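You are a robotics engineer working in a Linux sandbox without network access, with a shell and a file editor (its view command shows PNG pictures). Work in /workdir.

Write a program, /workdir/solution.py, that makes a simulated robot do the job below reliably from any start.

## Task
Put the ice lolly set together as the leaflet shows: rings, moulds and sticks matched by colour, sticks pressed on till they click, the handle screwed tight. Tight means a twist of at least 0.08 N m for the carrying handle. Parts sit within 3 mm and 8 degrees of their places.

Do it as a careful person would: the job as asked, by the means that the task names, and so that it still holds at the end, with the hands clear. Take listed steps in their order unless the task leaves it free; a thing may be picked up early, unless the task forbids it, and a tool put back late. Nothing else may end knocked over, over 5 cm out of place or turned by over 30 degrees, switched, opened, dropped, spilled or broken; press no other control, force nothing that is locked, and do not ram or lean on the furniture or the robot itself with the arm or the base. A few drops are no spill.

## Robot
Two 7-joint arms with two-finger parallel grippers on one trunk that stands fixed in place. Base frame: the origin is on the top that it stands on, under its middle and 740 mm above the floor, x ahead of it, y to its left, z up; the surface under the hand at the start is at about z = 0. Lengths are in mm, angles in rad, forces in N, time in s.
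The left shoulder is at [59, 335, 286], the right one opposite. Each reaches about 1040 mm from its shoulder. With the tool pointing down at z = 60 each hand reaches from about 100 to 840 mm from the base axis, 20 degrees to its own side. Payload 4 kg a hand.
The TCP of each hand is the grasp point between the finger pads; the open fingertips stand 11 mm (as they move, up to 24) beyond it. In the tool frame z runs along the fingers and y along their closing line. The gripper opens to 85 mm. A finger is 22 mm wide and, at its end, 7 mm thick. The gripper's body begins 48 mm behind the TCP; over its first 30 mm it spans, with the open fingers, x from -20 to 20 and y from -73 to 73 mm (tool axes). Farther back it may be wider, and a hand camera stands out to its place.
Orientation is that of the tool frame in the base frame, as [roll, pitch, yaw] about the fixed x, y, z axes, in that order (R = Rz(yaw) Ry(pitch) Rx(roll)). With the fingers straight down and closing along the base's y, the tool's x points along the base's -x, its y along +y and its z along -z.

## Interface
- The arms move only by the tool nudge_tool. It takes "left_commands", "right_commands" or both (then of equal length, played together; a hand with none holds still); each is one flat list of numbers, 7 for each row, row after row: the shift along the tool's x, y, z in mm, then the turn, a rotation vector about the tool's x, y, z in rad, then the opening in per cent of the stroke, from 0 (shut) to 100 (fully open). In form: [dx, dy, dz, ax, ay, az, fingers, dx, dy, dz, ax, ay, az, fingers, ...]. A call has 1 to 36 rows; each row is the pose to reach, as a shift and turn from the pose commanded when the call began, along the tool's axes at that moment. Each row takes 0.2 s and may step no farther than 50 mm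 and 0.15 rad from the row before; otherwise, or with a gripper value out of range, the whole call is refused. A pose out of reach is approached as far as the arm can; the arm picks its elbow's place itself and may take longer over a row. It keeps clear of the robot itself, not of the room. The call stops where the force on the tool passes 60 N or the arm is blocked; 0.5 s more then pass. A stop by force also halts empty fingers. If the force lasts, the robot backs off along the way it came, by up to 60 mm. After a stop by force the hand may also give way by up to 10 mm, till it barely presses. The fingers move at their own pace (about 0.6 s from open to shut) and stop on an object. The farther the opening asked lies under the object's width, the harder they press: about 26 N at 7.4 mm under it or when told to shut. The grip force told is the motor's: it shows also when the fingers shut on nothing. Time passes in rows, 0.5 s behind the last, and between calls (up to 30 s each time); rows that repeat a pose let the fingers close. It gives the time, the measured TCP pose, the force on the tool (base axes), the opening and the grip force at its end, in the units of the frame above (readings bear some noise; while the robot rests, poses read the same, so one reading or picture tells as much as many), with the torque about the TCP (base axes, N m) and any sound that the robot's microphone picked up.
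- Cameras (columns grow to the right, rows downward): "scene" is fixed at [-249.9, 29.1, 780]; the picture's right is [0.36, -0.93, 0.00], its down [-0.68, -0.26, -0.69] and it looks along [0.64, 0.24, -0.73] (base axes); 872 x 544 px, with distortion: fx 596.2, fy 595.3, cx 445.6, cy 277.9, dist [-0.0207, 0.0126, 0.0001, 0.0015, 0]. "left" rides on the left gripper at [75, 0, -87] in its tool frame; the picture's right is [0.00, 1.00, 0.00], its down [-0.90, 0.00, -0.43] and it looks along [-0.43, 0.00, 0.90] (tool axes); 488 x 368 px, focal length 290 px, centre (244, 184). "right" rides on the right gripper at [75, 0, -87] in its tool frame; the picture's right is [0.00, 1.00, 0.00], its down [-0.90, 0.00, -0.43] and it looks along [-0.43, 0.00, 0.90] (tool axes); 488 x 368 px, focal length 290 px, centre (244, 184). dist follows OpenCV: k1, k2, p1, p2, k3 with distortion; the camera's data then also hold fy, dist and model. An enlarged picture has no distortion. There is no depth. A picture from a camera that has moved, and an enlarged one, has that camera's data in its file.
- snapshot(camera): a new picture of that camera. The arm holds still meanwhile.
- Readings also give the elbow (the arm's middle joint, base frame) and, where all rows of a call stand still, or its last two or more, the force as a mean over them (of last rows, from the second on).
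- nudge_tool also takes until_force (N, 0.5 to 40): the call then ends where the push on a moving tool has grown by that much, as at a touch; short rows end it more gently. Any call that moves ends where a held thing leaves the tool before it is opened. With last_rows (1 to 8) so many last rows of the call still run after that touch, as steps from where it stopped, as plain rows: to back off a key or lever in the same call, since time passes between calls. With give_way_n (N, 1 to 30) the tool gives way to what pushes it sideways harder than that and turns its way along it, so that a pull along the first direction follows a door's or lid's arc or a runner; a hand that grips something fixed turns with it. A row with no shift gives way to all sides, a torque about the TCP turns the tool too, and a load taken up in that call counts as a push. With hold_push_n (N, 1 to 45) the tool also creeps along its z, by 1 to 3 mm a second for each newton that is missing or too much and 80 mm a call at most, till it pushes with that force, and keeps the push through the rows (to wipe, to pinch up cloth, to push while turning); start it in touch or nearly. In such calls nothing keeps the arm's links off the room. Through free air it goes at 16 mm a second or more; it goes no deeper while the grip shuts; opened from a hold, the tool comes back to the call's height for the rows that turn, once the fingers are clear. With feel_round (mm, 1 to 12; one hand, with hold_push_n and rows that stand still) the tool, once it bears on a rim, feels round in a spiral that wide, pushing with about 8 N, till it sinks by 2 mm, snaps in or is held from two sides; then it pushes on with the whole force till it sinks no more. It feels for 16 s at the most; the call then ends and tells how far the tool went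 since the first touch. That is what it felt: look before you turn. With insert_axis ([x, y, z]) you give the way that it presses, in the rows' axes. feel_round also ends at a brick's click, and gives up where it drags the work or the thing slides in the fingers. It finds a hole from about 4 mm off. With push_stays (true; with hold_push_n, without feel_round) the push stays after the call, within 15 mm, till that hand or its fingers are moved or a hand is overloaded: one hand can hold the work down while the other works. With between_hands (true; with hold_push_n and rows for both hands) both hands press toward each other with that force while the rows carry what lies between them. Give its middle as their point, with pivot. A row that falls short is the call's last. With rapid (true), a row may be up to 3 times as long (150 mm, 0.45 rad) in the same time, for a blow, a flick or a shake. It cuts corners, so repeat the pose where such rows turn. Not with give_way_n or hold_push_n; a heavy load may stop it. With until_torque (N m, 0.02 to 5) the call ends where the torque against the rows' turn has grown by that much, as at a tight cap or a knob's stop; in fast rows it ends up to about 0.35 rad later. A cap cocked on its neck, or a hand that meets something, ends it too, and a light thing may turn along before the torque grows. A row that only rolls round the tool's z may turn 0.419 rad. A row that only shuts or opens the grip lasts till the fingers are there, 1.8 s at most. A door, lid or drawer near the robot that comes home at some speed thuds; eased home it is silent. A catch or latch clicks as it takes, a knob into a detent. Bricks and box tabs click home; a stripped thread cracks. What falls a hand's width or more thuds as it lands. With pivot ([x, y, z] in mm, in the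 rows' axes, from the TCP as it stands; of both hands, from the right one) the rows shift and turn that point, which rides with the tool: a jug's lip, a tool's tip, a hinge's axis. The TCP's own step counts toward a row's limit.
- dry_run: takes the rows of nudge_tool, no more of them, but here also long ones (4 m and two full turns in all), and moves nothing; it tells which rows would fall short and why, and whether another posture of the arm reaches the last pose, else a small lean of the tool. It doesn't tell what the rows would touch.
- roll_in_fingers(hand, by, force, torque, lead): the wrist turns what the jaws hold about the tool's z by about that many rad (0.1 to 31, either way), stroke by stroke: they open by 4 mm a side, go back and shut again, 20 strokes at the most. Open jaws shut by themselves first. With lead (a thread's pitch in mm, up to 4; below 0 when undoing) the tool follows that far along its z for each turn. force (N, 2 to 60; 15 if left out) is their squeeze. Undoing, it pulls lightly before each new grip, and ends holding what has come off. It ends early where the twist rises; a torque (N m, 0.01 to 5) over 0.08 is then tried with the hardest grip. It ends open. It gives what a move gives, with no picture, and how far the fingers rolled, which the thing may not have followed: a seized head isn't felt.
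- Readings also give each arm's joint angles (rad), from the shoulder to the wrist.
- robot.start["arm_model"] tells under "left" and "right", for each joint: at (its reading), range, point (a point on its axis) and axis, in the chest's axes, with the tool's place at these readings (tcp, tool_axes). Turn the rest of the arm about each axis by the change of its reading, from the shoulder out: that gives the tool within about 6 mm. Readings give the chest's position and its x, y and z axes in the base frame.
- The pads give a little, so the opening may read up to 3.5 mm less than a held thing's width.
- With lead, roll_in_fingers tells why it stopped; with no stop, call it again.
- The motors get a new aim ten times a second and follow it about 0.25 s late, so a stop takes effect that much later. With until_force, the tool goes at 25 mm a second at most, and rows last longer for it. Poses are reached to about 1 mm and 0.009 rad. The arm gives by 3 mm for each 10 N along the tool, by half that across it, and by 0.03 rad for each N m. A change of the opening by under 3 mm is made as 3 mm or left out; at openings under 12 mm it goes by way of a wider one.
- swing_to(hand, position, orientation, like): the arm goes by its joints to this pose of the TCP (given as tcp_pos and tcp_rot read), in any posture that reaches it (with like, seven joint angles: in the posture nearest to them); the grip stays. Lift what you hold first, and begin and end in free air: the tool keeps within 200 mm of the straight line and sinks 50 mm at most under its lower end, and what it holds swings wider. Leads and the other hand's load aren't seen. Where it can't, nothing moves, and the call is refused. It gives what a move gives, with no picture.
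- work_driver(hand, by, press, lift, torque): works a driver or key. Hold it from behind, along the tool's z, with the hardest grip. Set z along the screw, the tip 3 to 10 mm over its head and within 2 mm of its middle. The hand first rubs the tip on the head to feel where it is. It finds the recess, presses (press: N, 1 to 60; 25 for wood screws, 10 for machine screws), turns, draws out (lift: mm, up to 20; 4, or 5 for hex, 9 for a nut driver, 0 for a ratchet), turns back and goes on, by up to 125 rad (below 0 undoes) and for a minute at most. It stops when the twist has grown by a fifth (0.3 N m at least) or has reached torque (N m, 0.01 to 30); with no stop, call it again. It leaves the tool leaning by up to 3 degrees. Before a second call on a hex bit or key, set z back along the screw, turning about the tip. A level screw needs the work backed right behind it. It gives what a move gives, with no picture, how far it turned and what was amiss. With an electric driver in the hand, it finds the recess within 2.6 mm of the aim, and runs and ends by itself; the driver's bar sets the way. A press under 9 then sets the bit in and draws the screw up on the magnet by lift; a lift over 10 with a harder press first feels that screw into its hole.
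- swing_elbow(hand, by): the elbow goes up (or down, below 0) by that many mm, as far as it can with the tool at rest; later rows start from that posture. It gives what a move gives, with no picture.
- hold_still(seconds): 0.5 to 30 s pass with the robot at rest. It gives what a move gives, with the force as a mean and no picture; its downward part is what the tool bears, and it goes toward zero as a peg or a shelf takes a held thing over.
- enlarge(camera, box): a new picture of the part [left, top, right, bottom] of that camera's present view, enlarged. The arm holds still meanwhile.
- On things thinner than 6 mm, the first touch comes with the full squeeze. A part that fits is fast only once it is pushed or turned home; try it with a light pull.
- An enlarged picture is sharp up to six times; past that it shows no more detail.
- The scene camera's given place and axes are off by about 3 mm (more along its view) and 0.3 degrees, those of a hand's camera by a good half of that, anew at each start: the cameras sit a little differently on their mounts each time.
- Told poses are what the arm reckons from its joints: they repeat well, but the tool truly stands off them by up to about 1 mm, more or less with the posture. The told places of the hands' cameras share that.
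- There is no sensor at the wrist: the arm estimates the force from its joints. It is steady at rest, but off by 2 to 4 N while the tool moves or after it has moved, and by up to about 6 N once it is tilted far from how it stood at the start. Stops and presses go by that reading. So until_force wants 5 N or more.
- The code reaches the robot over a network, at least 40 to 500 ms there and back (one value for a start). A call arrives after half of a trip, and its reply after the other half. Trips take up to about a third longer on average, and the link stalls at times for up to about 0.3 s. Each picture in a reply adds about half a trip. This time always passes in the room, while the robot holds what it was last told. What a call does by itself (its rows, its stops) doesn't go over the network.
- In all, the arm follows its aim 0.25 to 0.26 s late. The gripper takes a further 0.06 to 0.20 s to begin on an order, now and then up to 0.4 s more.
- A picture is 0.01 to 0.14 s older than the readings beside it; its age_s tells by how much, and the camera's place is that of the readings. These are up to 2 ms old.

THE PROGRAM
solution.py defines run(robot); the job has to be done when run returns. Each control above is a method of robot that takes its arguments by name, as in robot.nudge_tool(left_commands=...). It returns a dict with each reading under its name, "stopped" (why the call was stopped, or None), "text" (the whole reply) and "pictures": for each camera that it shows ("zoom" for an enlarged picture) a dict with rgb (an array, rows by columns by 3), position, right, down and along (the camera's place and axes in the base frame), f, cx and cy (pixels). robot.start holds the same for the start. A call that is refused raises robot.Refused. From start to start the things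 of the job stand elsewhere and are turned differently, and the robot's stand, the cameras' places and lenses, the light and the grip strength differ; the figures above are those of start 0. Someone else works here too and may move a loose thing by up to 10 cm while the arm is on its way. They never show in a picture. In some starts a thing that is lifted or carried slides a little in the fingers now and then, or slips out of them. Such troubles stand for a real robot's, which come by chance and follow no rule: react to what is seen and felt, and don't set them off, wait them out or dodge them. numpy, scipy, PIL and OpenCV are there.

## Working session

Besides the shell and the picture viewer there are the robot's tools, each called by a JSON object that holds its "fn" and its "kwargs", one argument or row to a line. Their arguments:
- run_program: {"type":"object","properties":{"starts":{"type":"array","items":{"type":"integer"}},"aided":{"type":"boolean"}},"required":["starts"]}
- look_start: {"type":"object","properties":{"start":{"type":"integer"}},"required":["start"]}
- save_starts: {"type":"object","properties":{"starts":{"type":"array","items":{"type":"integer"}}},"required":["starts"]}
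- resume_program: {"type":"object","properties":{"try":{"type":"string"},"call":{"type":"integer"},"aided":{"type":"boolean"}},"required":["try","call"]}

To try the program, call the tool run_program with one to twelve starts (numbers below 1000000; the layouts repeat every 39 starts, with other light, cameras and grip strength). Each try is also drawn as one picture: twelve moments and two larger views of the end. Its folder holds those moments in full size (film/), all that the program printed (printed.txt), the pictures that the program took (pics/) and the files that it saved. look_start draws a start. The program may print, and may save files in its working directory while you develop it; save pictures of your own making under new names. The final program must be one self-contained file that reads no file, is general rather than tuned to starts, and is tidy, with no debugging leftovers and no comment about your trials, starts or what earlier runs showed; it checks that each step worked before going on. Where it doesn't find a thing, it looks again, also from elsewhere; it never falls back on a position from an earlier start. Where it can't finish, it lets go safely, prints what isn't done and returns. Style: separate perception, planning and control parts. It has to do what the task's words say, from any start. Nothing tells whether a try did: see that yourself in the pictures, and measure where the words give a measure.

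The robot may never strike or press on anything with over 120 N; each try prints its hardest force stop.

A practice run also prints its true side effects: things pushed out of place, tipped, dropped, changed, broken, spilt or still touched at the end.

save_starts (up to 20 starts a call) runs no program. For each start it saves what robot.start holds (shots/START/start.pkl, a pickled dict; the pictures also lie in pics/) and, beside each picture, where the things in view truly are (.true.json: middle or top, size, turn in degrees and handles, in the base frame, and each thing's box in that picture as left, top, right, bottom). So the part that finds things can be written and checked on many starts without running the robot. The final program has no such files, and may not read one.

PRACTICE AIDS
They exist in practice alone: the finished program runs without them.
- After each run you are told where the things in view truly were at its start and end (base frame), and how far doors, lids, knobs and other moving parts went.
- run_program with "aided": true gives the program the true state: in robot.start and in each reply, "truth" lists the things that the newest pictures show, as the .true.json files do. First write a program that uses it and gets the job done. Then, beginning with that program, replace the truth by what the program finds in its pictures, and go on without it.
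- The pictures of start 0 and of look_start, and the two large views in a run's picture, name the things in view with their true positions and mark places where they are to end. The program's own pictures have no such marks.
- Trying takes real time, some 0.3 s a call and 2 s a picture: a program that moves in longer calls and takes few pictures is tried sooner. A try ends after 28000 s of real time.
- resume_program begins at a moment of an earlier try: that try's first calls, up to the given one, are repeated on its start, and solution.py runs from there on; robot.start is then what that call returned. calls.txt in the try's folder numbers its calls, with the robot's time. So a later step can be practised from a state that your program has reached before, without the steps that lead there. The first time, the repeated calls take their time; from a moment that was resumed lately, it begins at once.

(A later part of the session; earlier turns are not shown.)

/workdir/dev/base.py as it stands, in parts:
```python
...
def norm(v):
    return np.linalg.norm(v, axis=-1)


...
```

{"fn": "run_program", "kwargs": {
  "starts": [24,25,26,27,28,29,30,31,32,33,34,35],
  "aided": true
}}

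```text
start 24: the program ran to its end; ended at 55 s after 35 calls; force stops 0; side effects: none; picture: runs/013_start24/film.png
truly, at the start (base frame, mm): lolly stand middle [314.0, 296.0, 22.0], turned 142.0 degrees; lolly mould middle [494.0, 395.0, 47.0], turned -135.0 degrees; lolly mould middle [496.0, 496.0, 47.0], turned -135.0 degrees; lolly mould middle [544.0, 346.0, 47.0], turned -135.0 degrees; lolly mould middle [373.0, 439.0, 39.0], turned 99.0 degrees; lolly mould middle [595.0, 397.0, 47.0], turned -135.0 degrees; lolly mould middle [545.0, 446.0, 47.0], turned -135.0 degrees; lolly stick middle [152.0, 152.0, 59.0], turned -135.0 degrees; lolly stick middle [251.0, 53.0, 59.0], turned -135.0 degrees; lolly stick middle [251.0, 152.0, 59.0], turned -135.0 degrees; lolly stick middle [406.0, 248.0, 23.0], turned 48.0 degrees; lolly stick middle [202.0, 201.0, 59.0], turned -135.0 degrees; lolly stick middle [202.0, 102.0, 59.0], turned -135.0 degrees; carrying handle middle [183.0, 34.0, 22.0], turned -55.0 degrees; lolly leaflet middle [555.0, 75.0, 133.0], turned -135.0 degrees; stick board middle [202.0, 102.0, 30.0], turned -135.0 degrees
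truly, at the end (base frame, mm): lolly stand middle [314.0, 296.0, 22.0], turned 142.0 degrees; lolly mould middle [494.0, 395.0, 47.0], turned -135.0 degrees; lolly mould middle [496.0, 496.0, 47.0], turned -135.0 degrees; lolly mould middle [544.0, 346.0, 47.0], turned -135.0 degrees; lolly mould middle [373.0, 439.0, 39.0], turned 99.0 degrees; lolly mould middle [595.0, 397.0, 47.0], turned -135.0 degrees; lolly mould middle [545.0, 446.0, 47.0], turned -135.0 degrees; lolly stick middle [152.0, 152.0, 59.0], turned -135.0 degrees; lolly stick middle [251.0, 53.0, 59.0], turned -135.0 degrees; lolly stick middle [251.0, 152.0, 59.0], turned -135.0 degrees; lolly stick middle [406.0, 248.0, 23.0], turned 48.0 degrees; lolly stick middle [202.0, 201.0, 59.0], turned -135.0 degrees; lolly stick middle [202.0, 102.0, 59.0], turned -135.0 degrees; carrying handle middle [183.0, 34.0, 22.0], turned -55.0 degrees; stick board middle [202.0, 102.0, 30.0], turned -135.0 degrees; lolly leaflet middle [555.0, 75.0, 133.0], turned -135.0 degrees

start 25: the program ran to its end; ended at 58 s after 35 calls; force stops 0; side effects: none; picture: runs/013_start25/film.png
truly, at the start (base frame, mm): lolly stand middle [352.0, 284.0, 22.0], turned -135.0 degrees; lolly mould middle [423.0, 362.0, 36.0], turned -49.0 degrees; lolly mould middle [496.0, 496.0, 47.0], turned -135.0 degrees; lolly mould middle [608.0, 287.0, 36.0], turned -54.0 degrees; lolly mould middle [386.0, 507.0, 17.0], turned -143.0 degrees; lolly mould middle [595.0, 397.0, 47.0], turned -135.0 degrees; lolly mould middle [545.0, 446.0, 47.0], turned -135.0 degrees; lolly stick middle [156.0, 148.0, 59.0], turned -136.0 degrees; lolly stick middle [253.0, 47.0, 59.0], turned -136.0 degrees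; lolly stick middle [255.0, 245.0, 21.0], turned -34.0 degrees; lolly stick middle [328.0, 106.0, 58.0], turned 22.0 degrees; lolly stick middle [196.0, 312.0, 23.0], turned 22.0 degrees; lolly stick middle [204.0, 97.0, 59.0], turned -136.0 degrees; carrying handle middle [123.0, 84.0, 21.0], turned 23.0 degrees; lolly leaflet middle [575.0, 67.0, 133.0], turned -128.0 degrees; mould board middle [520.0, 421.0, 12.0], turned -135.0 degrees
truly, at the end (base frame, mm): lolly stand middle [352.0, 284.0, 22.0], turned -135.0 degrees; lolly mould middle [423.0, 362.0, 36.0], turned -49.0 degrees; lolly mould middle [496.0, 496.0, 47.0], turned -135.0 degrees; lolly mould middle [608.0, 287.0, 36.0], turned -54.0 degrees; lolly mould middle [386.0, 507.0, 17.0], turned -143.0 degrees; lolly mould middle [595.0, 397.0, 47.0], turned -135.0 degrees; lolly mould middle [545.0, 446.0, 47.0], turned -135.0 degrees; lolly stick middle [156.0, 148.0, 59.0], turned -136.0 degrees; lolly stick middle [253.0, 47.0, 59.0], turned -136.0 degrees; lolly stick middle [255.0, 245.0, 21.0], turned -34.0 degrees; lolly stick middle [328.0, 106.0, 58.0], turned 22.0 degrees; lolly stick middle [196.0, 312.0, 23.0], turned 22.0 degrees; lolly stick middle [204.0, 97.0, 59.0], turned -136.0 degrees; carrying handle middle [123.0, 84.0, 21.0], turned 23.0 degrees; stick board middle [204.0, 97.0, 30.0], turned -136.0 degrees

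start 26: the program ran to its end; ended at 74 s after 35 calls; force stops 0; side effects: none; picture: runs/013_start26/film.png
truly, at the start (base frame, mm): lolly stand middle [375.0, 269.0, 22.0], turned -139.0 degrees; lolly mould middle [492.0, 396.0, 47.0], turned -137.0 degrees; lolly mould middle [496.0, 496.0, 47.0], turned -137.0 degrees; lolly mould middle [540.0, 345.0, 47.0], turned -137.0 degrees; lolly mould middle [444.0, 447.0, 47.0], turned -137.0 degrees; lolly mould middle [592.0, 394.0, 47.0], turned -137.0 degrees; lolly mould middle [544.0, 445.0, 47.0], turned -137.0 degrees; lolly stick middle [101.0, 128.0, 31.0], turned -24.0 degrees; lolly stick middle [251.0, 53.0, 59.0], turned -135.0 degrees; lolly stick middle [251.0, 152.0, 59.0], turned -135.0 degrees; lolly stick middle [390.0, 142.0, 18.0], turned 102.0 degrees; lolly stick middle [161.0, 197.0, 55.0], turned 97.0 degrees; lolly stick middle [202.0, 102.0, 59.0], turned -135.0 degrees; carrying handle middle [166.0, 25.0, 17.0], turned 179.0 degrees; lolly leaflet middle [571.0, 65.0, 133.0], turned -135.0 degrees; mould board middle [518.0, 421.0, 12.0], turned -137.0 degrees
truly, at the end (base frame, mm): lolly stand middle [375.0, 269.0, 22.0], turned -139.0 degrees; lolly mould middle [492.0, 396.0, 47.0], turned -137.0 degrees; lolly mould middle [496.0, 496.0, 47.0], turned -137.0 degrees; lolly mould middle [540.0, 345.0, 47.0], turned -137.0 degrees; lolly mould middle [444.0, 447.0, 47.0], turned -137.0 degrees; lolly mould middle [592.0, 394.0, 47.0], turned -137.0 degrees; lolly mould middle [544.0, 445.0, 47.0], turned -137.0 degrees; lolly stick middle [101.0, 128.0, 31.0], turned -24.0 degrees; lolly stick middle [251.0, 53.0, 59.0], turned -135.0 degrees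; lolly stick middle [251.0, 152.0, 59.0], turned -135.0 degrees; lolly stick middle [390.0, 142.0, 18.0], turned 102.0 degrees; lolly stick middle [161.0, 197.0, 55.0], turned 97.0 degrees; lolly stick middle [202.0, 102.0, 59.0], turned -135.0 degrees; carrying handle middle [166.0, 25.0, 17.0], turned 179.0 degrees; stick board middle [202.0, 102.0, 30.0], turned -135.0 degrees; lolly leaflet middle [571.0, 65.0, 133.0], turned -135.0 degrees

start 27: the program ran to its end; ended at 54 s after 35 calls; force stops 0; side effects: none; picture: runs/013_start27/film.png
truly, at the start (base frame, mm): lolly stand middle [295.0, 106.0, 22.0], turned 11.0 degrees; lolly mould middle [308.0, 278.0, 47.0], turned -85.0 degrees; lolly mould middle [232.0, 344.0, 47.0], turned -85.0 degrees; lolly mould middle [378.0, 285.0, 47.0], turned -85.0 degrees; lolly mould middle [239.0, 272.0, 47.0], turned -85.0 degrees; lolly mould middle [371.0, 357.0, 47.0], turned -85.0 degrees; lolly mould middle [302.0, 350.0, 47.0], turned -85.0 degrees; lolly stick middle [250.0, -135.0, 59.0], turned -90.0 degrees; lolly stick middle [390.0, -135.0, 59.0], turned -90.0 degrees; lolly stick middle [320.0, -65.0, 59.0], turned -90.0 degrees; lolly stick middle [452.0, 12.0, 23.0], turned 178.0 degrees; lolly stick middle [203.0, -35.0, 31.0], turned 174.0 degrees; lolly stick middle [320.0, -135.0, 59.0], turned -90.0 degrees; carrying handle middle [350.0, -225.0, 17.0], turned -108.0 degrees; stick board middle [320.0, -135.0, 30.0], turned -90.0 degrees; lolly leaflet middle [608.0, 100.0, 133.0], turned -90.0 degrees
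truly, at the end (base frame, mm): lolly stand middle [295.0, 106.0, 22.0], turned 11.0 degrees; lolly mould middle [308.0, 278.0, 47.0], turned -85.0 degrees; lolly mould middle [232.0, 344.0, 47.0], turned -85.0 degrees; lolly mould middle [378.0, 285.0, 47.0], turned -85.0 degrees; lolly mould middle [239.0, 272.0, 47.0], turned -85.0 degrees; lolly mould middle [371.0, 357.0, 47.0], turned -85.0 degrees; lolly mould middle [302.0, 350.0, 47.0], turned -85.0 degrees; lolly stick middle [250.0, -135.0, 59.0], turned -90.0 degrees; lolly stick middle [320.0, -65.0, 59.0], turned -90.0 degrees; lolly stick middle [452.0, 12.0, 23.0], turned 178.0 degrees; lolly stick middle [203.0, -35.0, 31.0], turned 174.0 degrees; lolly stick middle [320.0, -135.0, 59.0], turned -90.0 degrees; stick board middle [320.0, -135.0, 30.0], turned -90.0 degrees

start 28: the program ran to its end; ended at 69 s after 35 calls; force stops 0; side effects: none; picture: runs/013_start28/film.png
truly, at the start (base frame, mm): lolly stand middle [323.0, 317.0, 22.0], turned -146.0 degrees; lolly mould middle [483.0, 401.0, 47.0], turned -138.0 degrees; lolly mould middle [490.0, 501.0, 47.0], turned -138.0 degrees; lolly mould middle [530.0, 349.0, 47.0], turned -138.0 degrees; lolly mould middle [436.0, 453.0, 47.0], turned -138.0 degrees; lolly mould middle [584.0, 397.0, 47.0], turned -138.0 degrees; lolly mould middle [537.0, 449.0, 47.0], turned -138.0 degrees; lolly stick middle [105.0, 135.0, 31.0], turned -101.0 degrees; lolly stick middle [251.0, 53.0, 59.0], turned -135.0 degrees; lolly stick middle [251.0, 152.0, 59.0], turned -135.0 degrees; lolly stick middle [354.0, 70.0, 23.0], turned 60.0 degrees; lolly stick middle [221.0, 290.0, 23.0], turned 49.0 degrees; lolly stick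 middle [202.0, 102.0, 59.0], turned -135.0 degrees; carrying handle middle [128.0, 60.0, 17.0], turned -157.0 degrees; lolly leaflet middle [561.0, 72.0, 133.0], turned -135.0 degrees; mould board middle [510.0, 425.0, 12.0], turned -138.0 degrees
truly, at the end (base frame, mm): lolly stand middle [323.0, 317.0, 22.0], turned -146.0 degrees; lolly mould middle [483.0, 401.0, 47.0], turned -138.0 degrees; lolly mould middle [490.0, 501.0, 47.0], turned -138.0 degrees; lolly mould middle [530.0, 349.0, 47.0], turned -138.0 degrees; lolly mould middle [436.0, 453.0, 47.0], turned -138.0 degrees; lolly mould middle [584.0, 397.0, 47.0], turned -138.0 degrees; lolly mould middle [537.0, 449.0, 47.0], turned -138.0 degrees; lolly stick middle [105.0, 135.0, 31.0], turned -101.0 degrees; lolly stick middle [251.0, 53.0, 59.0], turned -135.0 degrees; lolly stick middle [251.0, 152.0, 59.0], turned -135.0 degrees; lolly stick middle [354.0, 70.0, 23.0], turned 60.0 degrees; lolly stick middle [221.0, 290.0, 23.0], turned 49.0 degrees; lolly stick middle [202.0, 102.0, 59.0], turned -135.0 degrees; carrying handle middle [128.0, 60.0, 17.0], turned -157.0 degrees; stick board middle [202.0, 102.0, 30.0], turned -135.0 degrees; lolly leaflet middle [561.0, 72.0, 133.0], turned -135.0 degrees

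start 29: the program ran to its end; ended at 57 s after 35 calls; force stops 0; side effects: none; picture: runs/013_start29/film.png
truly, at the start (base frame, mm): lolly stand middle [287.0, 124.0, 22.0], turned 6.0 degrees; lolly mould middle [319.0, 282.0, 47.0], turned -87.0 degrees; lolly mould middle [246.0, 350.0, 47.0], turned -87.0 degrees; lolly mould middle [471.0, 279.0, 24.0], turned -92.0 degrees; lolly mould middle [249.0, 278.0, 47.0], turned -87.0 degrees; lolly mould middle [386.0, 357.0, 47.0], turned -87.0 degrees; lolly mould middle [316.0, 353.0, 47.0], turned -87.0 degrees; lolly stick middle [250.0, -135.0, 59.0], turned -90.0 degrees; lolly stick middle [404.0, -172.0, 31.0], turned -147.0 degrees; lolly stick middle [320.0, -65.0, 59.0], turned -90.0 degrees; lolly stick middle [509.0, 67.0, 23.0], turned -26.0 degrees; lolly stick middle [192.0, -44.0, 23.0], turned 162.0 degrees; lolly stick middle [320.0, -135.0, 59.0], turned -90.0 degrees; carrying handle middle [373.0, -298.0, 14.0], turned -170.0 degrees; stick board middle [320.0, -135.0, 30.0], turned -90.0 degrees; lolly leaflet middle [609.0, 186.0, 133.0], turned -86.0 degrees
truly, at the end (base frame, mm): lolly stand middle [287.0, 124.0, 22.0], turned 6.0 degrees; lolly mould middle [319.0, 282.0, 47.0], turned -87.0 degrees; lolly mould middle [246.0, 350.0, 47.0], turned -87.0 degrees; lolly mould middle [471.0, 279.0, 24.0], turned -92.0 degrees; lolly mould middle [249.0, 278.0, 47.0], turned -87.0 degrees; lolly mould middle [386.0, 357.0, 47.0], turned -87.0 degrees; lolly mould middle [316.0, 353.0, 47.0], turned -87.0 degrees; lolly stick middle [250.0, -135.0, 59.0], turned -90.0 degrees; lolly stick middle [404.0, -172.0, 31.0], turned -147.0 degrees; lolly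 stick middle [320.0, -65.0, 59.0], turned -90.0 degrees; lolly stick middle [509.0, 67.0, 23.0], turned -26.0 degrees; lolly stick middle [192.0, -44.0, 23.0], turned 162.0 degrees; lolly stick middle [320.0, -135.0, 59.0], turned -90.0 degrees; carrying handle middle [373.0, -298.0, 14.0], turned -170.0 degrees; stick board middle [320.0, -135.0, 30.0], turned -90.0 degrees

start 30: the program ran to its end; ended at 72 s after 35 calls; force stops 0; side effects: none; picture: runs/013_start30/film.png
truly, at the start (base frame, mm): lolly stand middle [352.0, 355.0, 22.0], turned -135.0 degrees; lolly mould middle [494.0, 466.0, 47.0], turned -135.0 degrees; lolly mould middle [496.0, 566.0, 47.0], turned -135.0 degrees; lolly mould middle [476.0, 355.0, 17.0], turned -43.0 degrees; lolly mould middle [393.0, 491.0, 39.0], turned -65.0 degrees; lolly mould middle [595.0, 467.0, 47.0], turned -135.0 degrees; lolly mould middle [545.0, 517.0, 47.0], turned -135.0 degrees; lolly stick middle [152.0, 223.0, 59.0], turned -135.0 degrees; lolly stick middle [251.0, 124.0, 59.0], turned -135.0 degrees; lolly stick middle [285.0, 260.0, 23.0], turned 56.0 degrees; lolly stick middle [348.0, 250.0, 23.0], turned 8.0 degrees; lolly stick middle [211.0, 334.0, 23.0], turned 77.0 degrees; lolly stick middle [202.0, 173.0, 59.0], turned -135.0 degrees; carrying handle middle [156.0, 91.0, 22.0], turned -41.0 degrees; lolly leaflet middle [551.0, 114.0, 133.0], turned -136.0 degrees; mould board middle [520.0, 491.0, 12.0], turned -135.0 degrees
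truly, at the end (base frame, mm): lolly stand middle [352.0, 355.0, 22.0], turned -135.0 degrees; lolly mould middle [494.0, 466.0, 47.0], turned -135.0 degrees; lolly mould middle [496.0, 566.0, 47.0], turned -135.0 degrees; lolly mould middle [476.0, 355.0, 17.0], turned -43.0 degrees; lolly mould middle [393.0, 491.0, 39.0], turned -65.0 degrees; lolly mould middle [595.0, 467.0, 47.0], turned -135.0 degrees; lolly mould middle [545.0, 517.0, 47.0], turned -135.0 degrees; lolly stick middle [152.0, 223.0, 59.0], turned -135.0 degrees; lolly stick middle [251.0, 124.0, 59.0], turned -135.0 degrees; lolly stick middle [285.0, 260.0, 23.0], turned 56.0 degrees; lolly stick middle [348.0, 250.0, 23.0], turned 8.0 degrees; lolly stick middle [211.0, 334.0, 23.0], turned 77.0 degrees; lolly stick middle [202.0, 173.0, 59.0], turned -135.0 degrees; carrying handle middle [156.0, 91.0, 22.0], turned -41.0 degrees; stick board middle [202.0, 173.0, 30.0], turned -135.0 degrees; lolly leaflet middle [551.0, 114.0, 133.0], turned -136.0 degrees

start 31: the program ran to its end; ended at 65 s after 35 calls; force stops 0; side effects: none; picture: runs/013_start31/film.png
truly, at the start (base frame, mm): lolly stand middle [291.0, 331.0, 22.0], turned 29.0 degrees; lolly mould middle [486.0, 397.0, 47.0], turned -131.0 degrees; lolly mould middle [480.0, 497.0, 47.0], turned -131.0 degrees; lolly mould middle [539.0, 351.0, 47.0], turned -131.0 degrees; lolly mould middle [433.0, 443.0, 47.0], turned -131.0 degrees; lolly mould middle [586.0, 405.0, 47.0], turned -131.0 degrees; lolly mould middle [533.0, 451.0, 47.0], turned -131.0 degrees; lolly stick middle [113.0, 138.0, 31.0], turned 106.0 degrees; lolly stick middle [251.0, 53.0, 59.0], turned -135.0 degrees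; lolly stick middle [251.0, 152.0, 59.0], turned -135.0 degrees; lolly stick middle [365.0, 104.0, 23.0], turned -46.0 degrees; lolly stick middle [133.0, 228.0, 23.0], turned 178.0 degrees; lolly stick middle [202.0, 102.0, 59.0], turned -135.0 degrees; carrying handle middle [155.0, 56.0, 74.0], turned -135.0 degrees; lolly leaflet middle [575.0, 95.0, 133.0], turned -137.0 degrees; stick board middle [202.0, 102.0, 30.0], turned -135.0 degrees
truly, at the end (base frame, mm): lolly stand middle [291.0, 331.0, 22.0], turned 29.0 degrees; lolly mould middle [486.0, 397.0, 47.0], turned -131.0 degrees; lolly mould middle [480.0, 497.0, 47.0], turned -131.0 degrees; lolly mould middle [539.0, 351.0, 47.0], turned -131.0 degrees; lolly mould middle [433.0, 443.0, 47.0], turned -131.0 degrees; lolly mould middle [586.0, 405.0, 47.0], turned -131.0 degrees; lolly mould middle [533.0, 451.0, 47.0], turned -131.0 degrees; lolly stick middle [113.0, 138.0, 31.0], turned 106.0 degrees; lolly stick middle [251.0, 53.0, 59.0], turned -135.0 degrees; lolly stick middle [251.0, 152.0, 59.0], turned -135.0 degrees; lolly stick middle [365.0, 104.0, 23.0], turned -46.0 degrees; lolly stick middle [133.0, 228.0, 23.0], turned 178.0 degrees; lolly stick middle [202.0, 102.0, 59.0], turned -135.0 degrees; carrying handle middle [155.0, 56.0, 74.0], turned -135.0 degrees; stick board middle [202.0, 102.0, 30.0], turned -135.0 degrees

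start 32: the program ran to its end; ended at 70 s after 35 calls; force stops 0; side effects: none; picture: runs/013_start32/film.png
truly, at the start (base frame, mm): lolly stand middle [444.0, 346.0, 22.0], turned 42.0 degrees; lolly mould middle [600.0, 431.0, 47.0], turned -135.0 degrees; lolly mould middle [602.0, 531.0, 47.0], turned -135.0 degrees; lolly mould middle [650.0, 381.0, 47.0], turned -135.0 degrees; lolly mould middle [545.0, 565.0, 39.0], turned -164.0 degrees; lolly mould middle [701.0, 432.0, 47.0], turned -135.0 degrees; lolly mould middle [651.0, 481.0, 47.0], turned -135.0 degrees; lolly stick middle [258.0, 187.0, 59.0], turned -135.0 degrees; lolly stick middle [357.0, 88.0, 59.0], turned -135.0 degrees; lolly stick middle [357.0, 187.0, 59.0], turned -135.0 degrees; lolly stick middle [456.0, 182.0, 23.0], turned 86.0 degrees; lolly stick middle [261.0, 291.0, 17.0], turned 63.0 degrees; lolly stick middle [308.0, 138.0, 59.0], turned -135.0 degrees; carrying handle middle [222.0, 120.0, 22.0], turned -61.0 degrees; mould board middle [626.0, 456.0, 12.0], turned -135.0 degrees; stick board middle [308.0, 138.0, 30.0], turned -135.0 degrees
truly, at the end (base frame, mm): lolly stand middle [444.0, 346.0, 22.0], turned 42.0 degrees; lolly mould middle [600.0, 431.0, 47.0], turned -135.0 degrees; lolly mould middle [602.0, 531.0, 47.0], turned -135.0 degrees; lolly mould middle [650.0, 381.0, 47.0], turned -135.0 degrees; lolly mould middle [545.0, 565.0, 39.0], turned -164.0 degrees; lolly mould middle [701.0, 432.0, 47.0], turned -135.0 degrees; lolly mould middle [651.0, 481.0, 47.0], turned -135.0 degrees; lolly stick middle [258.0, 187.0, 59.0], turned -135.0 degrees; lolly stick middle [357.0, 88.0, 59.0], turned -135.0 degrees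; lolly stick middle [357.0, 187.0, 59.0], turned -135.0 degrees; lolly stick middle [456.0, 182.0, 23.0], turned 86.0 degrees; lolly stick middle [261.0, 291.0, 17.0], turned 63.0 degrees; lolly stick middle [308.0, 138.0, 59.0], turned -135.0 degrees; carrying handle middle [222.0, 120.0, 22.0], turned -61.0 degrees; stick board middle [308.0, 138.0, 30.0], turned -135.0 degrees

start 33: the program ran to its end; ended at 65 s after 35 calls; force stops 0; side effects: none; picture: runs/013_start33/film.png
truly, at the start (base frame, mm): lolly stand middle [352.0, 284.0, 22.0], turned -135.0 degrees; lolly mould middle [494.0, 395.0, 47.0], turned -135.0 degrees; lolly mould middle [496.0, 496.0, 47.0], turned -135.0 degrees; lolly mould middle [544.0, 346.0, 47.0], turned -135.0 degrees; lolly mould middle [381.0, 471.0, 39.0], turned -27.0 degrees; lolly mould middle [595.0, 397.0, 47.0], turned -135.0 degrees; lolly mould middle [545.0, 446.0, 47.0], turned -135.0 degrees; lolly stick middle [114.0, 127.0, 31.0], turned -87.0 degrees; lolly stick middle [251.0, 53.0, 59.0], turned -135.0 degrees; lolly stick middle [316.0, 178.0, 17.0], turned -135.0 degrees; lolly stick middle [364.0, 106.0, 23.0], turned 163.0 degrees; lolly stick middle [202.0, 201.0, 59.0], turned -135.0 degrees; lolly stick middle [202.0, 102.0, 59.0], turned -135.0 degrees; carrying handle middle [82.0, 49.0, 14.0], turned 128.0 degrees; lolly leaflet middle [571.0, 65.0, 133.0], turned -135.0 degrees; stick board middle [202.0, 102.0, 30.0], turned -135.0 degrees
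truly, at the end (base frame, mm): lolly stand middle [352.0, 284.0, 22.0], turned -135.0 degrees; lolly mould middle [494.0, 395.0, 47.0], turned -135.0 degrees; lolly mould middle [496.0, 496.0, 47.0], turned -135.0 degrees; lolly mould middle [544.0, 346.0, 47.0], turned -135.0 degrees; lolly mould middle [381.0, 471.0, 39.0], turned -27.0 degrees; lolly mould middle [595.0, 397.0, 47.0], turned -135.0 degrees; lolly mould middle [545.0, 446.0, 47.0], turned -135.0 degrees; lolly stick middle [114.0, 127.0, 31.0], turned -87.0 degrees; lolly stick middle [251.0, 53.0, 59.0], turned -135.0 degrees; lolly stick middle [316.0, 178.0, 17.0], turned -135.0 degrees; lolly stick middle [364.0, 106.0, 23.0], turned 163.0 degrees; lolly stick middle [202.0, 201.0, 59.0], turned -135.0 degrees; lolly stick middle [202.0, 102.0, 59.0], turned -135.0 degrees; carrying handle middle [82.0, 49.0, 14.0], turned 128.0 degrees; stick board middle [202.0, 102.0, 30.0], turned -135.0 degrees; lolly leaflet middle [571.0, 65.0, 133.0], turned -135.0 degrees

start 34: the program ran to its end; ended at 58 s after 35 calls; force stops 0; side effects: none; picture: runs/013_start34/film.png
truly, at the start (base frame, mm): lolly stand middle [337.0, 315.0, 22.0], turned -137.0 degrees; lolly mould middle [500.0, 390.0, 47.0], turned -123.0 degrees; lolly mould middle [481.0, 489.0, 47.0], turned -123.0 degrees; lolly mould middle [545.0, 280.0, 39.0], turned 120.0 degrees; lolly mould middle [441.0, 429.0, 47.0], turned -123.0 degrees; lolly mould middle [598.0, 413.0, 47.0], turned -123.0 degrees; lolly mould middle [539.0, 451.0, 47.0], turned -123.0 degrees; lolly stick middle [151.0, 143.0, 59.0], turned -138.0 degrees; lolly stick middle [244.0, 38.0, 59.0], turned -138.0 degrees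; lolly stick middle [250.0, 137.0, 59.0], turned -138.0 degrees; lolly stick middle [366.0, 132.0, 23.0], turned -41.0 degrees; lolly stick middle [170.0, 303.0, 23.0], turned 58.0 degrees; lolly stick middle [198.0, 91.0, 59.0], turned -138.0 degrees; carrying handle middle [116.0, 45.0, 22.0], turned -53.0 degrees; lolly leaflet middle [500.0, 21.0, 133.0], turned -136.0 degrees; stick board middle [198.0, 91.0, 30.0], turned -138.0 degrees
truly, at the end (base frame, mm): lolly stand middle [337.0, 315.0, 22.0], turned -137.0 degrees; lolly mould middle [500.0, 390.0, 47.0], turned -123.0 degrees; lolly mould middle [481.0, 489.0, 47.0], turned -123.0 degrees; lolly mould middle [545.0, 280.0, 39.0], turned 120.0 degrees; lolly mould middle [441.0, 429.0, 47.0], turned -123.0 degrees; lolly mould middle [598.0, 413.0, 47.0], turned -123.0 degrees; lolly mould middle [539.0, 451.0, 47.0], turned -123.0 degrees; lolly stick middle [151.0, 143.0, 59.0], turned -138.0 degrees; lolly stick middle [244.0, 38.0, 59.0], turned -138.0 degrees; lolly stick middle [250.0, 137.0, 59.0], turned -138.0 degrees; lolly stick middle [366.0, 132.0, 23.0], turned -41.0 degrees; lolly stick middle [170.0, 303.0, 23.0], turned 58.0 degrees; lolly stick middle [198.0, 91.0, 59.0], turned -138.0 degrees; carrying handle middle [116.0, 45.0, 22.0], turned -53.0 degrees; stick board middle [198.0, 91.0, 30.0], turned -138.0 degrees; lolly leaflet middle [500.0, 21.0, 133.0], turned -136.0 degrees

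start 35: the program ran to its end; ended at 64 s after 35 calls; force stops 0; side effects: none; picture: runs/013_start35/film.png
truly, at the start (base frame, mm): lolly stand middle [352.0, 284.0, 22.0], turned -135.0 degrees; lolly mould middle [494.0, 395.0, 47.0], turned -135.0 degrees; lolly mould middle [448.0, 532.0, 39.0], turned 170.0 degrees; lolly mould middle [544.0, 346.0, 47.0], turned -135.0 degrees; lolly mould middle [389.0, 423.0, 39.0], turned -101.0 degrees; lolly mould middle [595.0, 397.0, 47.0], turned -135.0 degrees; lolly mould middle [545.0, 446.0, 47.0], turned -135.0 degrees; lolly stick middle [152.0, 152.0, 59.0], turned -135.0 degrees; lolly stick middle [236.0, 36.0, 58.0], turned -46.0 degrees; lolly stick middle [347.0, 164.0, 23.0], turned 60.0 degrees; lolly stick middle [391.0, 131.0, 21.0], turned 108.0 degrees; lolly stick middle [247.0, 287.0, 23.0], turned 37.0 degrees; lolly stick middle [202.0, 103.0, 59.0], turned -135.0 degrees; carrying handle middle [137.0, 108.0, 22.0], turned 137.0 degrees; lolly leaflet middle [517.0, 6.0, 133.0], turned -135.0 degrees; stick board middle [202.0, 103.0, 30.0], turned -135.0 degrees
truly, at the end (base frame, mm): lolly stand middle [352.0, 284.0, 22.0], turned -135.0 degrees; lolly mould middle [494.0, 395.0, 47.0], turned -135.0 degrees; lolly mould middle [448.0, 532.0, 39.0], turned 170.0 degrees; lolly mould middle [544.0, 346.0, 47.0], turned -135.0 degrees; lolly mould middle [389.0, 423.0, 39.0], turned -101.0 degrees; lolly mould middle [595.0, 397.0, 47.0], turned -135.0 degrees; lolly mould middle [545.0, 446.0, 47.0], turned -135.0 degrees; lolly stick middle [152.0, 152.0, 59.0], turned -135.0 degrees; lolly stick middle [236.0, 36.0, 58.0], turned -46.0 degrees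; lolly stick middle [347.0, 164.0, 23.0], turned 60.0 degrees; lolly stick middle [391.0, 131.0, 21.0], turned 108.0 degrees; lolly stick middle [247.0, 287.0, 23.0], turned 37.0 degrees; lolly stick middle [202.0, 103.0, 59.0], turned -135.0 degrees; carrying handle middle [137.0, 108.0, 22.0], turned 137.0 degrees; stick board middle [202.0, 103.0, 30.0], turned -135.0 degrees; lolly leaflet middle [517.0, 6.0, 133.0], turned -135.0 degrees
```

{"fn": "run_program", "kwargs": {
  "starts": [36,37,38],
  "aided": true
}}

```text
start 36: the program ran to its end; ended at 55 s after 35 calls; force stops 0; side effects: none; picture: runs/014_start36/film.png
truly, at the start (base frame, mm): lolly stand middle [362.0, 222.0, 22.0], turned -130.0 degrees; lolly mould middle [459.0, 360.0, 47.0], turned -135.0 degrees; lolly mould middle [392.0, 478.0, 39.0], turned 93.0 degrees; lolly mould middle [508.0, 310.0, 47.0], turned -135.0 degrees; lolly mould middle [409.0, 409.0, 47.0], turned -135.0 degrees; lolly mould middle [559.0, 361.0, 47.0], turned -135.0 degrees; lolly mould middle [510.0, 411.0, 47.0], turned -135.0 degrees; lolly stick middle [117.0, 117.0, 59.0], turned -135.0 degrees; lolly stick middle [216.0, 18.0, 59.0], turned -135.0 degrees; lolly stick middle [267.0, 174.0, 23.0], turned 47.0 degrees; lolly stick middle [265.0, 67.0, 59.0], turned -135.0 degrees; lolly stick middle [182.0, 286.0, 23.0], turned 19.0 degrees; lolly stick middle [166.0, 67.0, 59.0], turned -135.0 degrees; carrying handle middle [99.0, 50.0, 22.0], turned 147.0 degrees; lolly leaflet middle [481.0, -17.0, 133.0], turned -134.0 degrees; mould board middle [484.0, 385.0, 12.0], turned -135.0 degrees
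truly, at the end (base frame, mm): lolly stand middle [362.0, 222.0, 22.0], turned -130.0 degrees; lolly mould middle [459.0, 360.0, 47.0], turned -135.0 degrees; lolly mould middle [392.0, 478.0, 39.0], turned 93.0 degrees; lolly mould middle [508.0, 310.0, 47.0], turned -135.0 degrees; lolly mould middle [409.0, 409.0, 47.0], turned -135.0 degrees; lolly mould middle [559.0, 361.0, 47.0], turned -135.0 degrees; lolly mould middle [510.0, 411.0, 47.0], turned -135.0 degrees; lolly stick middle [117.0, 117.0, 59.0], turned -135.0 degrees; lolly stick middle [216.0, 18.0, 59.0], turned -135.0 degrees; lolly stick middle [267.0, 174.0, 23.0], turned 47.0 degrees; lolly stick middle [265.0, 67.0, 59.0], turned -135.0 degrees; lolly stick middle [182.0, 286.0, 23.0], turned 19.0 degrees; lolly stick middle [166.0, 67.0, 59.0], turned -135.0 degrees; carrying handle middle [99.0, 50.0, 22.0], turned 147.0 degrees; stick board middle [166.0, 67.0, 30.0], turned -135.0 degrees; lolly leaflet middle [481.0, -17.0, 133.0], turned -134.0 degrees

start 37: the program ran to its end; ended at 60 s after 35 calls; force stops 0; side effects: none; picture: runs/014_start37/film.png
truly, at the start (base frame, mm): lolly stand middle [361.0, 275.0, 22.0], turned -140.0 degrees; lolly mould middle [494.0, 395.0, 47.0], turned -135.0 degrees; lolly mould middle [496.0, 496.0, 47.0], turned -135.0 degrees; lolly mould middle [544.0, 346.0, 47.0], turned -135.0 degrees; lolly mould middle [422.0, 511.0, 39.0], turned 104.0 degrees; lolly mould middle [595.0, 397.0, 47.0], turned -135.0 degrees; lolly mould middle [545.0, 446.0, 47.0], turned -135.0 degrees; lolly stick middle [152.0, 152.0, 59.0], turned -135.0 degrees; lolly stick middle [251.0, 53.0, 59.0], turned -135.0 degrees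; lolly stick middle [251.0, 152.0, 59.0], turned -135.0 degrees; lolly stick middle [452.0, 175.0, 23.0], turned 140.0 degrees; lolly stick middle [174.0, 284.0, 23.0], turned -144.0 degrees; lolly stick middle [202.0, 102.0, 59.0], turned -135.0 degrees; carrying handle middle [155.0, 56.0, 74.0], turned -135.0 degrees; lolly leaflet middle [543.0, 86.0, 133.0], turned -131.0 degrees; stick board middle [202.0, 102.0, 30.0], turned -135.0 degrees
truly, at the end (base frame, mm): lolly stand middle [361.0, 275.0, 22.0], turned -140.0 degrees; lolly mould middle [494.0, 395.0, 47.0], turned -135.0 degrees; lolly mould middle [496.0, 496.0, 47.0], turned -135.0 degrees; lolly mould middle [544.0, 346.0, 47.0], turned -135.0 degrees; lolly mould middle [422.0, 511.0, 39.0], turned 104.0 degrees; lolly mould middle [595.0, 397.0, 47.0], turned -135.0 degrees; lolly mould middle [545.0, 446.0, 47.0], turned -135.0 degrees; lolly stick middle [152.0, 152.0, 59.0], turned -135.0 degrees; lolly stick middle [251.0, 53.0, 59.0], turned -135.0 degrees; lolly stick middle [251.0, 152.0, 59.0], turned -135.0 degrees; lolly stick middle [452.0, 175.0, 23.0], turned 140.0 degrees; lolly stick middle [174.0, 284.0, 23.0], turned -144.0 degrees; lolly stick middle [202.0, 102.0, 59.0], turned -135.0 degrees; carrying handle middle [155.0, 56.0, 74.0], turned -135.0 degrees; stick board middle [202.0, 102.0, 30.0], turned -135.0 degrees; lolly leaflet middle [543.0, 86.0, 133.0], turned -131.0 degrees

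start 38: the program ran to its end; ended at 54 s after 35 calls; force stops 0; side effects: none; picture: runs/014_start38/film.png
truly, at the start (base frame, mm): lolly stand middle [318.0, 313.0, 22.0], turned -38.0 degrees; lolly mould middle [494.0, 395.0, 47.0], turned -135.0 degrees; lolly mould middle [496.0, 496.0, 47.0], turned -135.0 degrees; lolly mould middle [544.0, 346.0, 47.0], turned -135.0 degrees; lolly mould middle [393.0, 478.0, 39.0], turned -66.0 degrees; lolly mould middle [595.0, 397.0, 47.0], turned -135.0 degrees; lolly mould middle [545.0, 446.0, 47.0], turned -135.0 degrees; lolly stick middle [152.0, 152.0, 59.0], turned -135.0 degrees; lolly stick middle [229.0, 25.0, 31.0], turned -29.0 degrees; lolly stick middle [251.0, 152.0, 59.0], turned -135.0 degrees; lolly stick middle [368.0, 60.0, 23.0], turned -12.0 degrees; lolly stick middle [216.0, 222.0, 58.0], turned -27.0 degrees; lolly stick middle [202.0, 102.0, 59.0], turned -135.0 degrees; carrying handle middle [132.0, 87.0, 21.0], turned 21.0 degrees; lolly leaflet middle [586.0, 76.0, 133.0], turned -136.0 degrees; stick board middle [202.0, 102.0, 30.0], turned -135.0 degrees
truly, at the end (base frame, mm): lolly stand middle [318.0, 313.0, 22.0], turned -38.0 degrees; lolly mould middle [494.0, 395.0, 47.0], turned -135.0 degrees; lolly mould middle [496.0, 496.0, 47.0], turned -135.0 degrees; lolly mould middle [544.0, 346.0, 47.0], turned -135.0 degrees; lolly mould middle [393.0, 478.0, 39.0], turned -66.0 degrees; lolly mould middle [595.0, 397.0, 47.0], turned -135.0 degrees; lolly mould middle [545.0, 446.0, 47.0], turned -135.0 degrees; lolly stick middle [152.0, 152.0, 59.0], turned -135.0 degrees; lolly stick middle [229.0, 25.0, 31.0], turned -29.0 degrees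; lolly stick middle [251.0, 152.0, 59.0], turned -135.0 degrees; lolly stick middle [368.0, 60.0, 23.0], turned -12.0 degrees; lolly stick middle [216.0, 222.0, 58.0], turned -27.0 degrees; lolly stick middle [202.0, 102.0, 59.0], turned -135.0 degrees; carrying handle middle [132.0, 87.0, 21.0], turned 21.0 degrees; stick board middle [202.0, 102.0, 30.0], turned -135.0 degrees
```

```bash
cd /workdir && cat > dev/data.py <<'E'
import pickle, glob, json, numpy as np
def path(s): return sorted(glob.glob(f'/workdir/runs/01[1-4]_start{s}/log.pkl'))[-1]
def log(s): return pickle.load(open(path(s),'rb'))
def start(s): return pickle.load(open(f'/workdir/shots/{s}/start.pkl','rb'))
def truth(s):
    out={}
    for e in log(s):
        for t in e['truth'] or []:
            out[(t['name'],tuple(t['centre']))]=t
    for c in ['scene','left','right']:
        for t in json.load(open(f'/workdir/shots/{s}/pics/000_{c}.true.json'))['things']:
            out.setdefault((t['name'],tuple(t['centre'])),t)
    res=[]
    for k,t in sorted(out.items()):
        if not any(r['name']==t['name'] and np.linalg.norm(np.subtract(r['centre'],t['centre']))<4 for r in res): res.append(t)
    return res
E
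python3 -c "
import sys; sys.path.insert(0,'dev')
import data,cv2,numpy as np
ims=[]
for s in range(39):
    l=data.log(s); im=l[14 if s%2 else 0]['pic']['rgb'][...,::-1].copy(); im=cv2.resize(im,(244,184),interpolation=cv2.INTER_AREA); cv2.putText(im,str(s),(5,20),0,.7,(0,255,255),2); ims.append(im)
    t=data.truth(s); 
    import collections; c=collections.Counter(x['name'] for x in t)
    if sum(c.values())!=17: print(s,c)
ims.append(ims[0]*0)
cv2.imwrite('v/m.png',np.vstack([np.hstack(ims[i*8:i*8+8]) for i in range(5)]))
"
```

```text
12 Counter({'lolly mould': 6, 'lolly stick': 6, 'blue t-shirt': 1, 'carrying handle': 1, 'lolly leaflet': 1, 'lolly stand': 1, 'mould board': 1, 'stick board': 1})
19 Counter({'lolly mould': 6, 'lolly stick': 6, 'blue t-shirt': 1, 'carrying handle': 1, 'lolly leaflet': 1, 'lolly stand': 1, 'mould board': 1, 'stick board': 1})
21 Counter({'lolly mould': 6, 'lolly stick': 6, 'blue t-shirt': 1, 'carrying handle': 1, 'lolly leaflet': 1, 'lolly stand': 1, 'mould board': 1, 'stick board': 1})
32 Counter({'lolly mould': 6, 'lolly stick': 6, 'blue t-shirt': 1, 'carrying handle': 1, 'lolly leaflet': 1, 'lolly stand': 1, 'mould board': 1, 'stick board': 1})
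```

View /workdir/v/m.png

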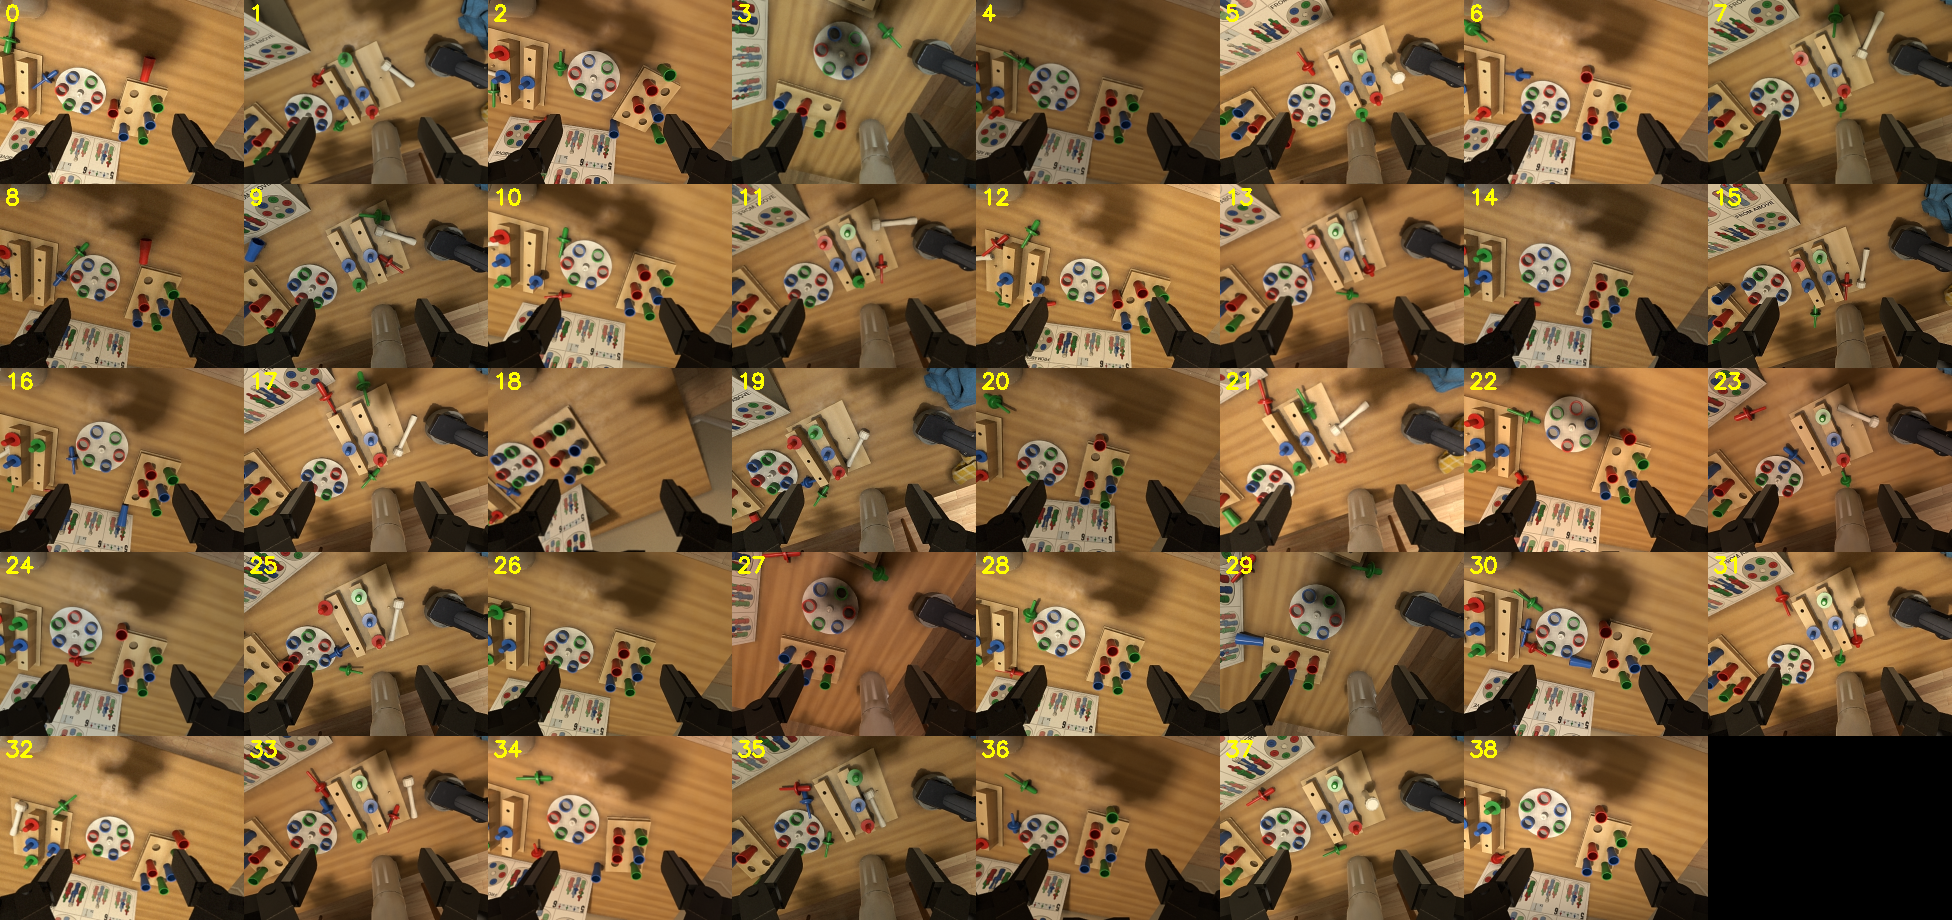

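```bash
cd /workdir && python3 -c "
import sys; sys.path.insert(0,'dev')
import data,cv2,numpy as np
shapes=set(); tiles=[]
for s in range(39):
    l=data.log(s)
    for e in l[:15]: shapes.add((e['pic']['rgb'].shape,round(e['pic']['f']),e['pic']['cx'],e['pic']['cy'],tuple(e['pic'].keys())[7:]))
    if s in (0,3,4,12,21,23,24,27,29,35):
      for h in ('left','right'):
        px=np.vstack([cv2.GaussianBlur(e['pic']['rgb'].astype('f4'),(0,0),1)[:225].reshape(-1,3) for e in l if e['hand']==h])
        L=np.log(px+6); u=L[:,0]-L[:,1]; v=L[:,2]-L[:,1]
        u0,v0=np.median(u),np.median(v)
        H=np.histogram2d(-(v-v0),u-u0,bins=(190,190),range=((-1.9,.9),(-1.7,1.9)))[0]
        t=cv2.applyColorMap(np.clip(np.log1p(H)*32,0,255).astype('u1'),cv2.COLORMAP_INFERNO)
        t=cv2.resize(t,(380,380),interpolation=cv2.INTER_NEAREST)
        for a in np.arange(-1.5,1.6,.5):
            x=int((a+1.7)/3.6*380); y=int((-a+1.9)/2.8*380); t[:,x]=t[:,x]//2+40
            if 0<=y<380: t[y]=t[y]//2+40
        cv2.putText(t,f'{s}{h[0]} {u0:.2f} {v0:.2f} {np.median(px[:,1]):.0f}',(5,372),0,.6,(255,255,255),1); tiles.append(t)
print(shapes)
cv2.imwrite('v/m.png',np.vstack([np.hstack(tiles[i*5:i*5+5]) for i in range(4)]))
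"
```

```text
{((368, 488, 3), 290, 244.0, 184.0, ('age_s', 'rgb'))}
```

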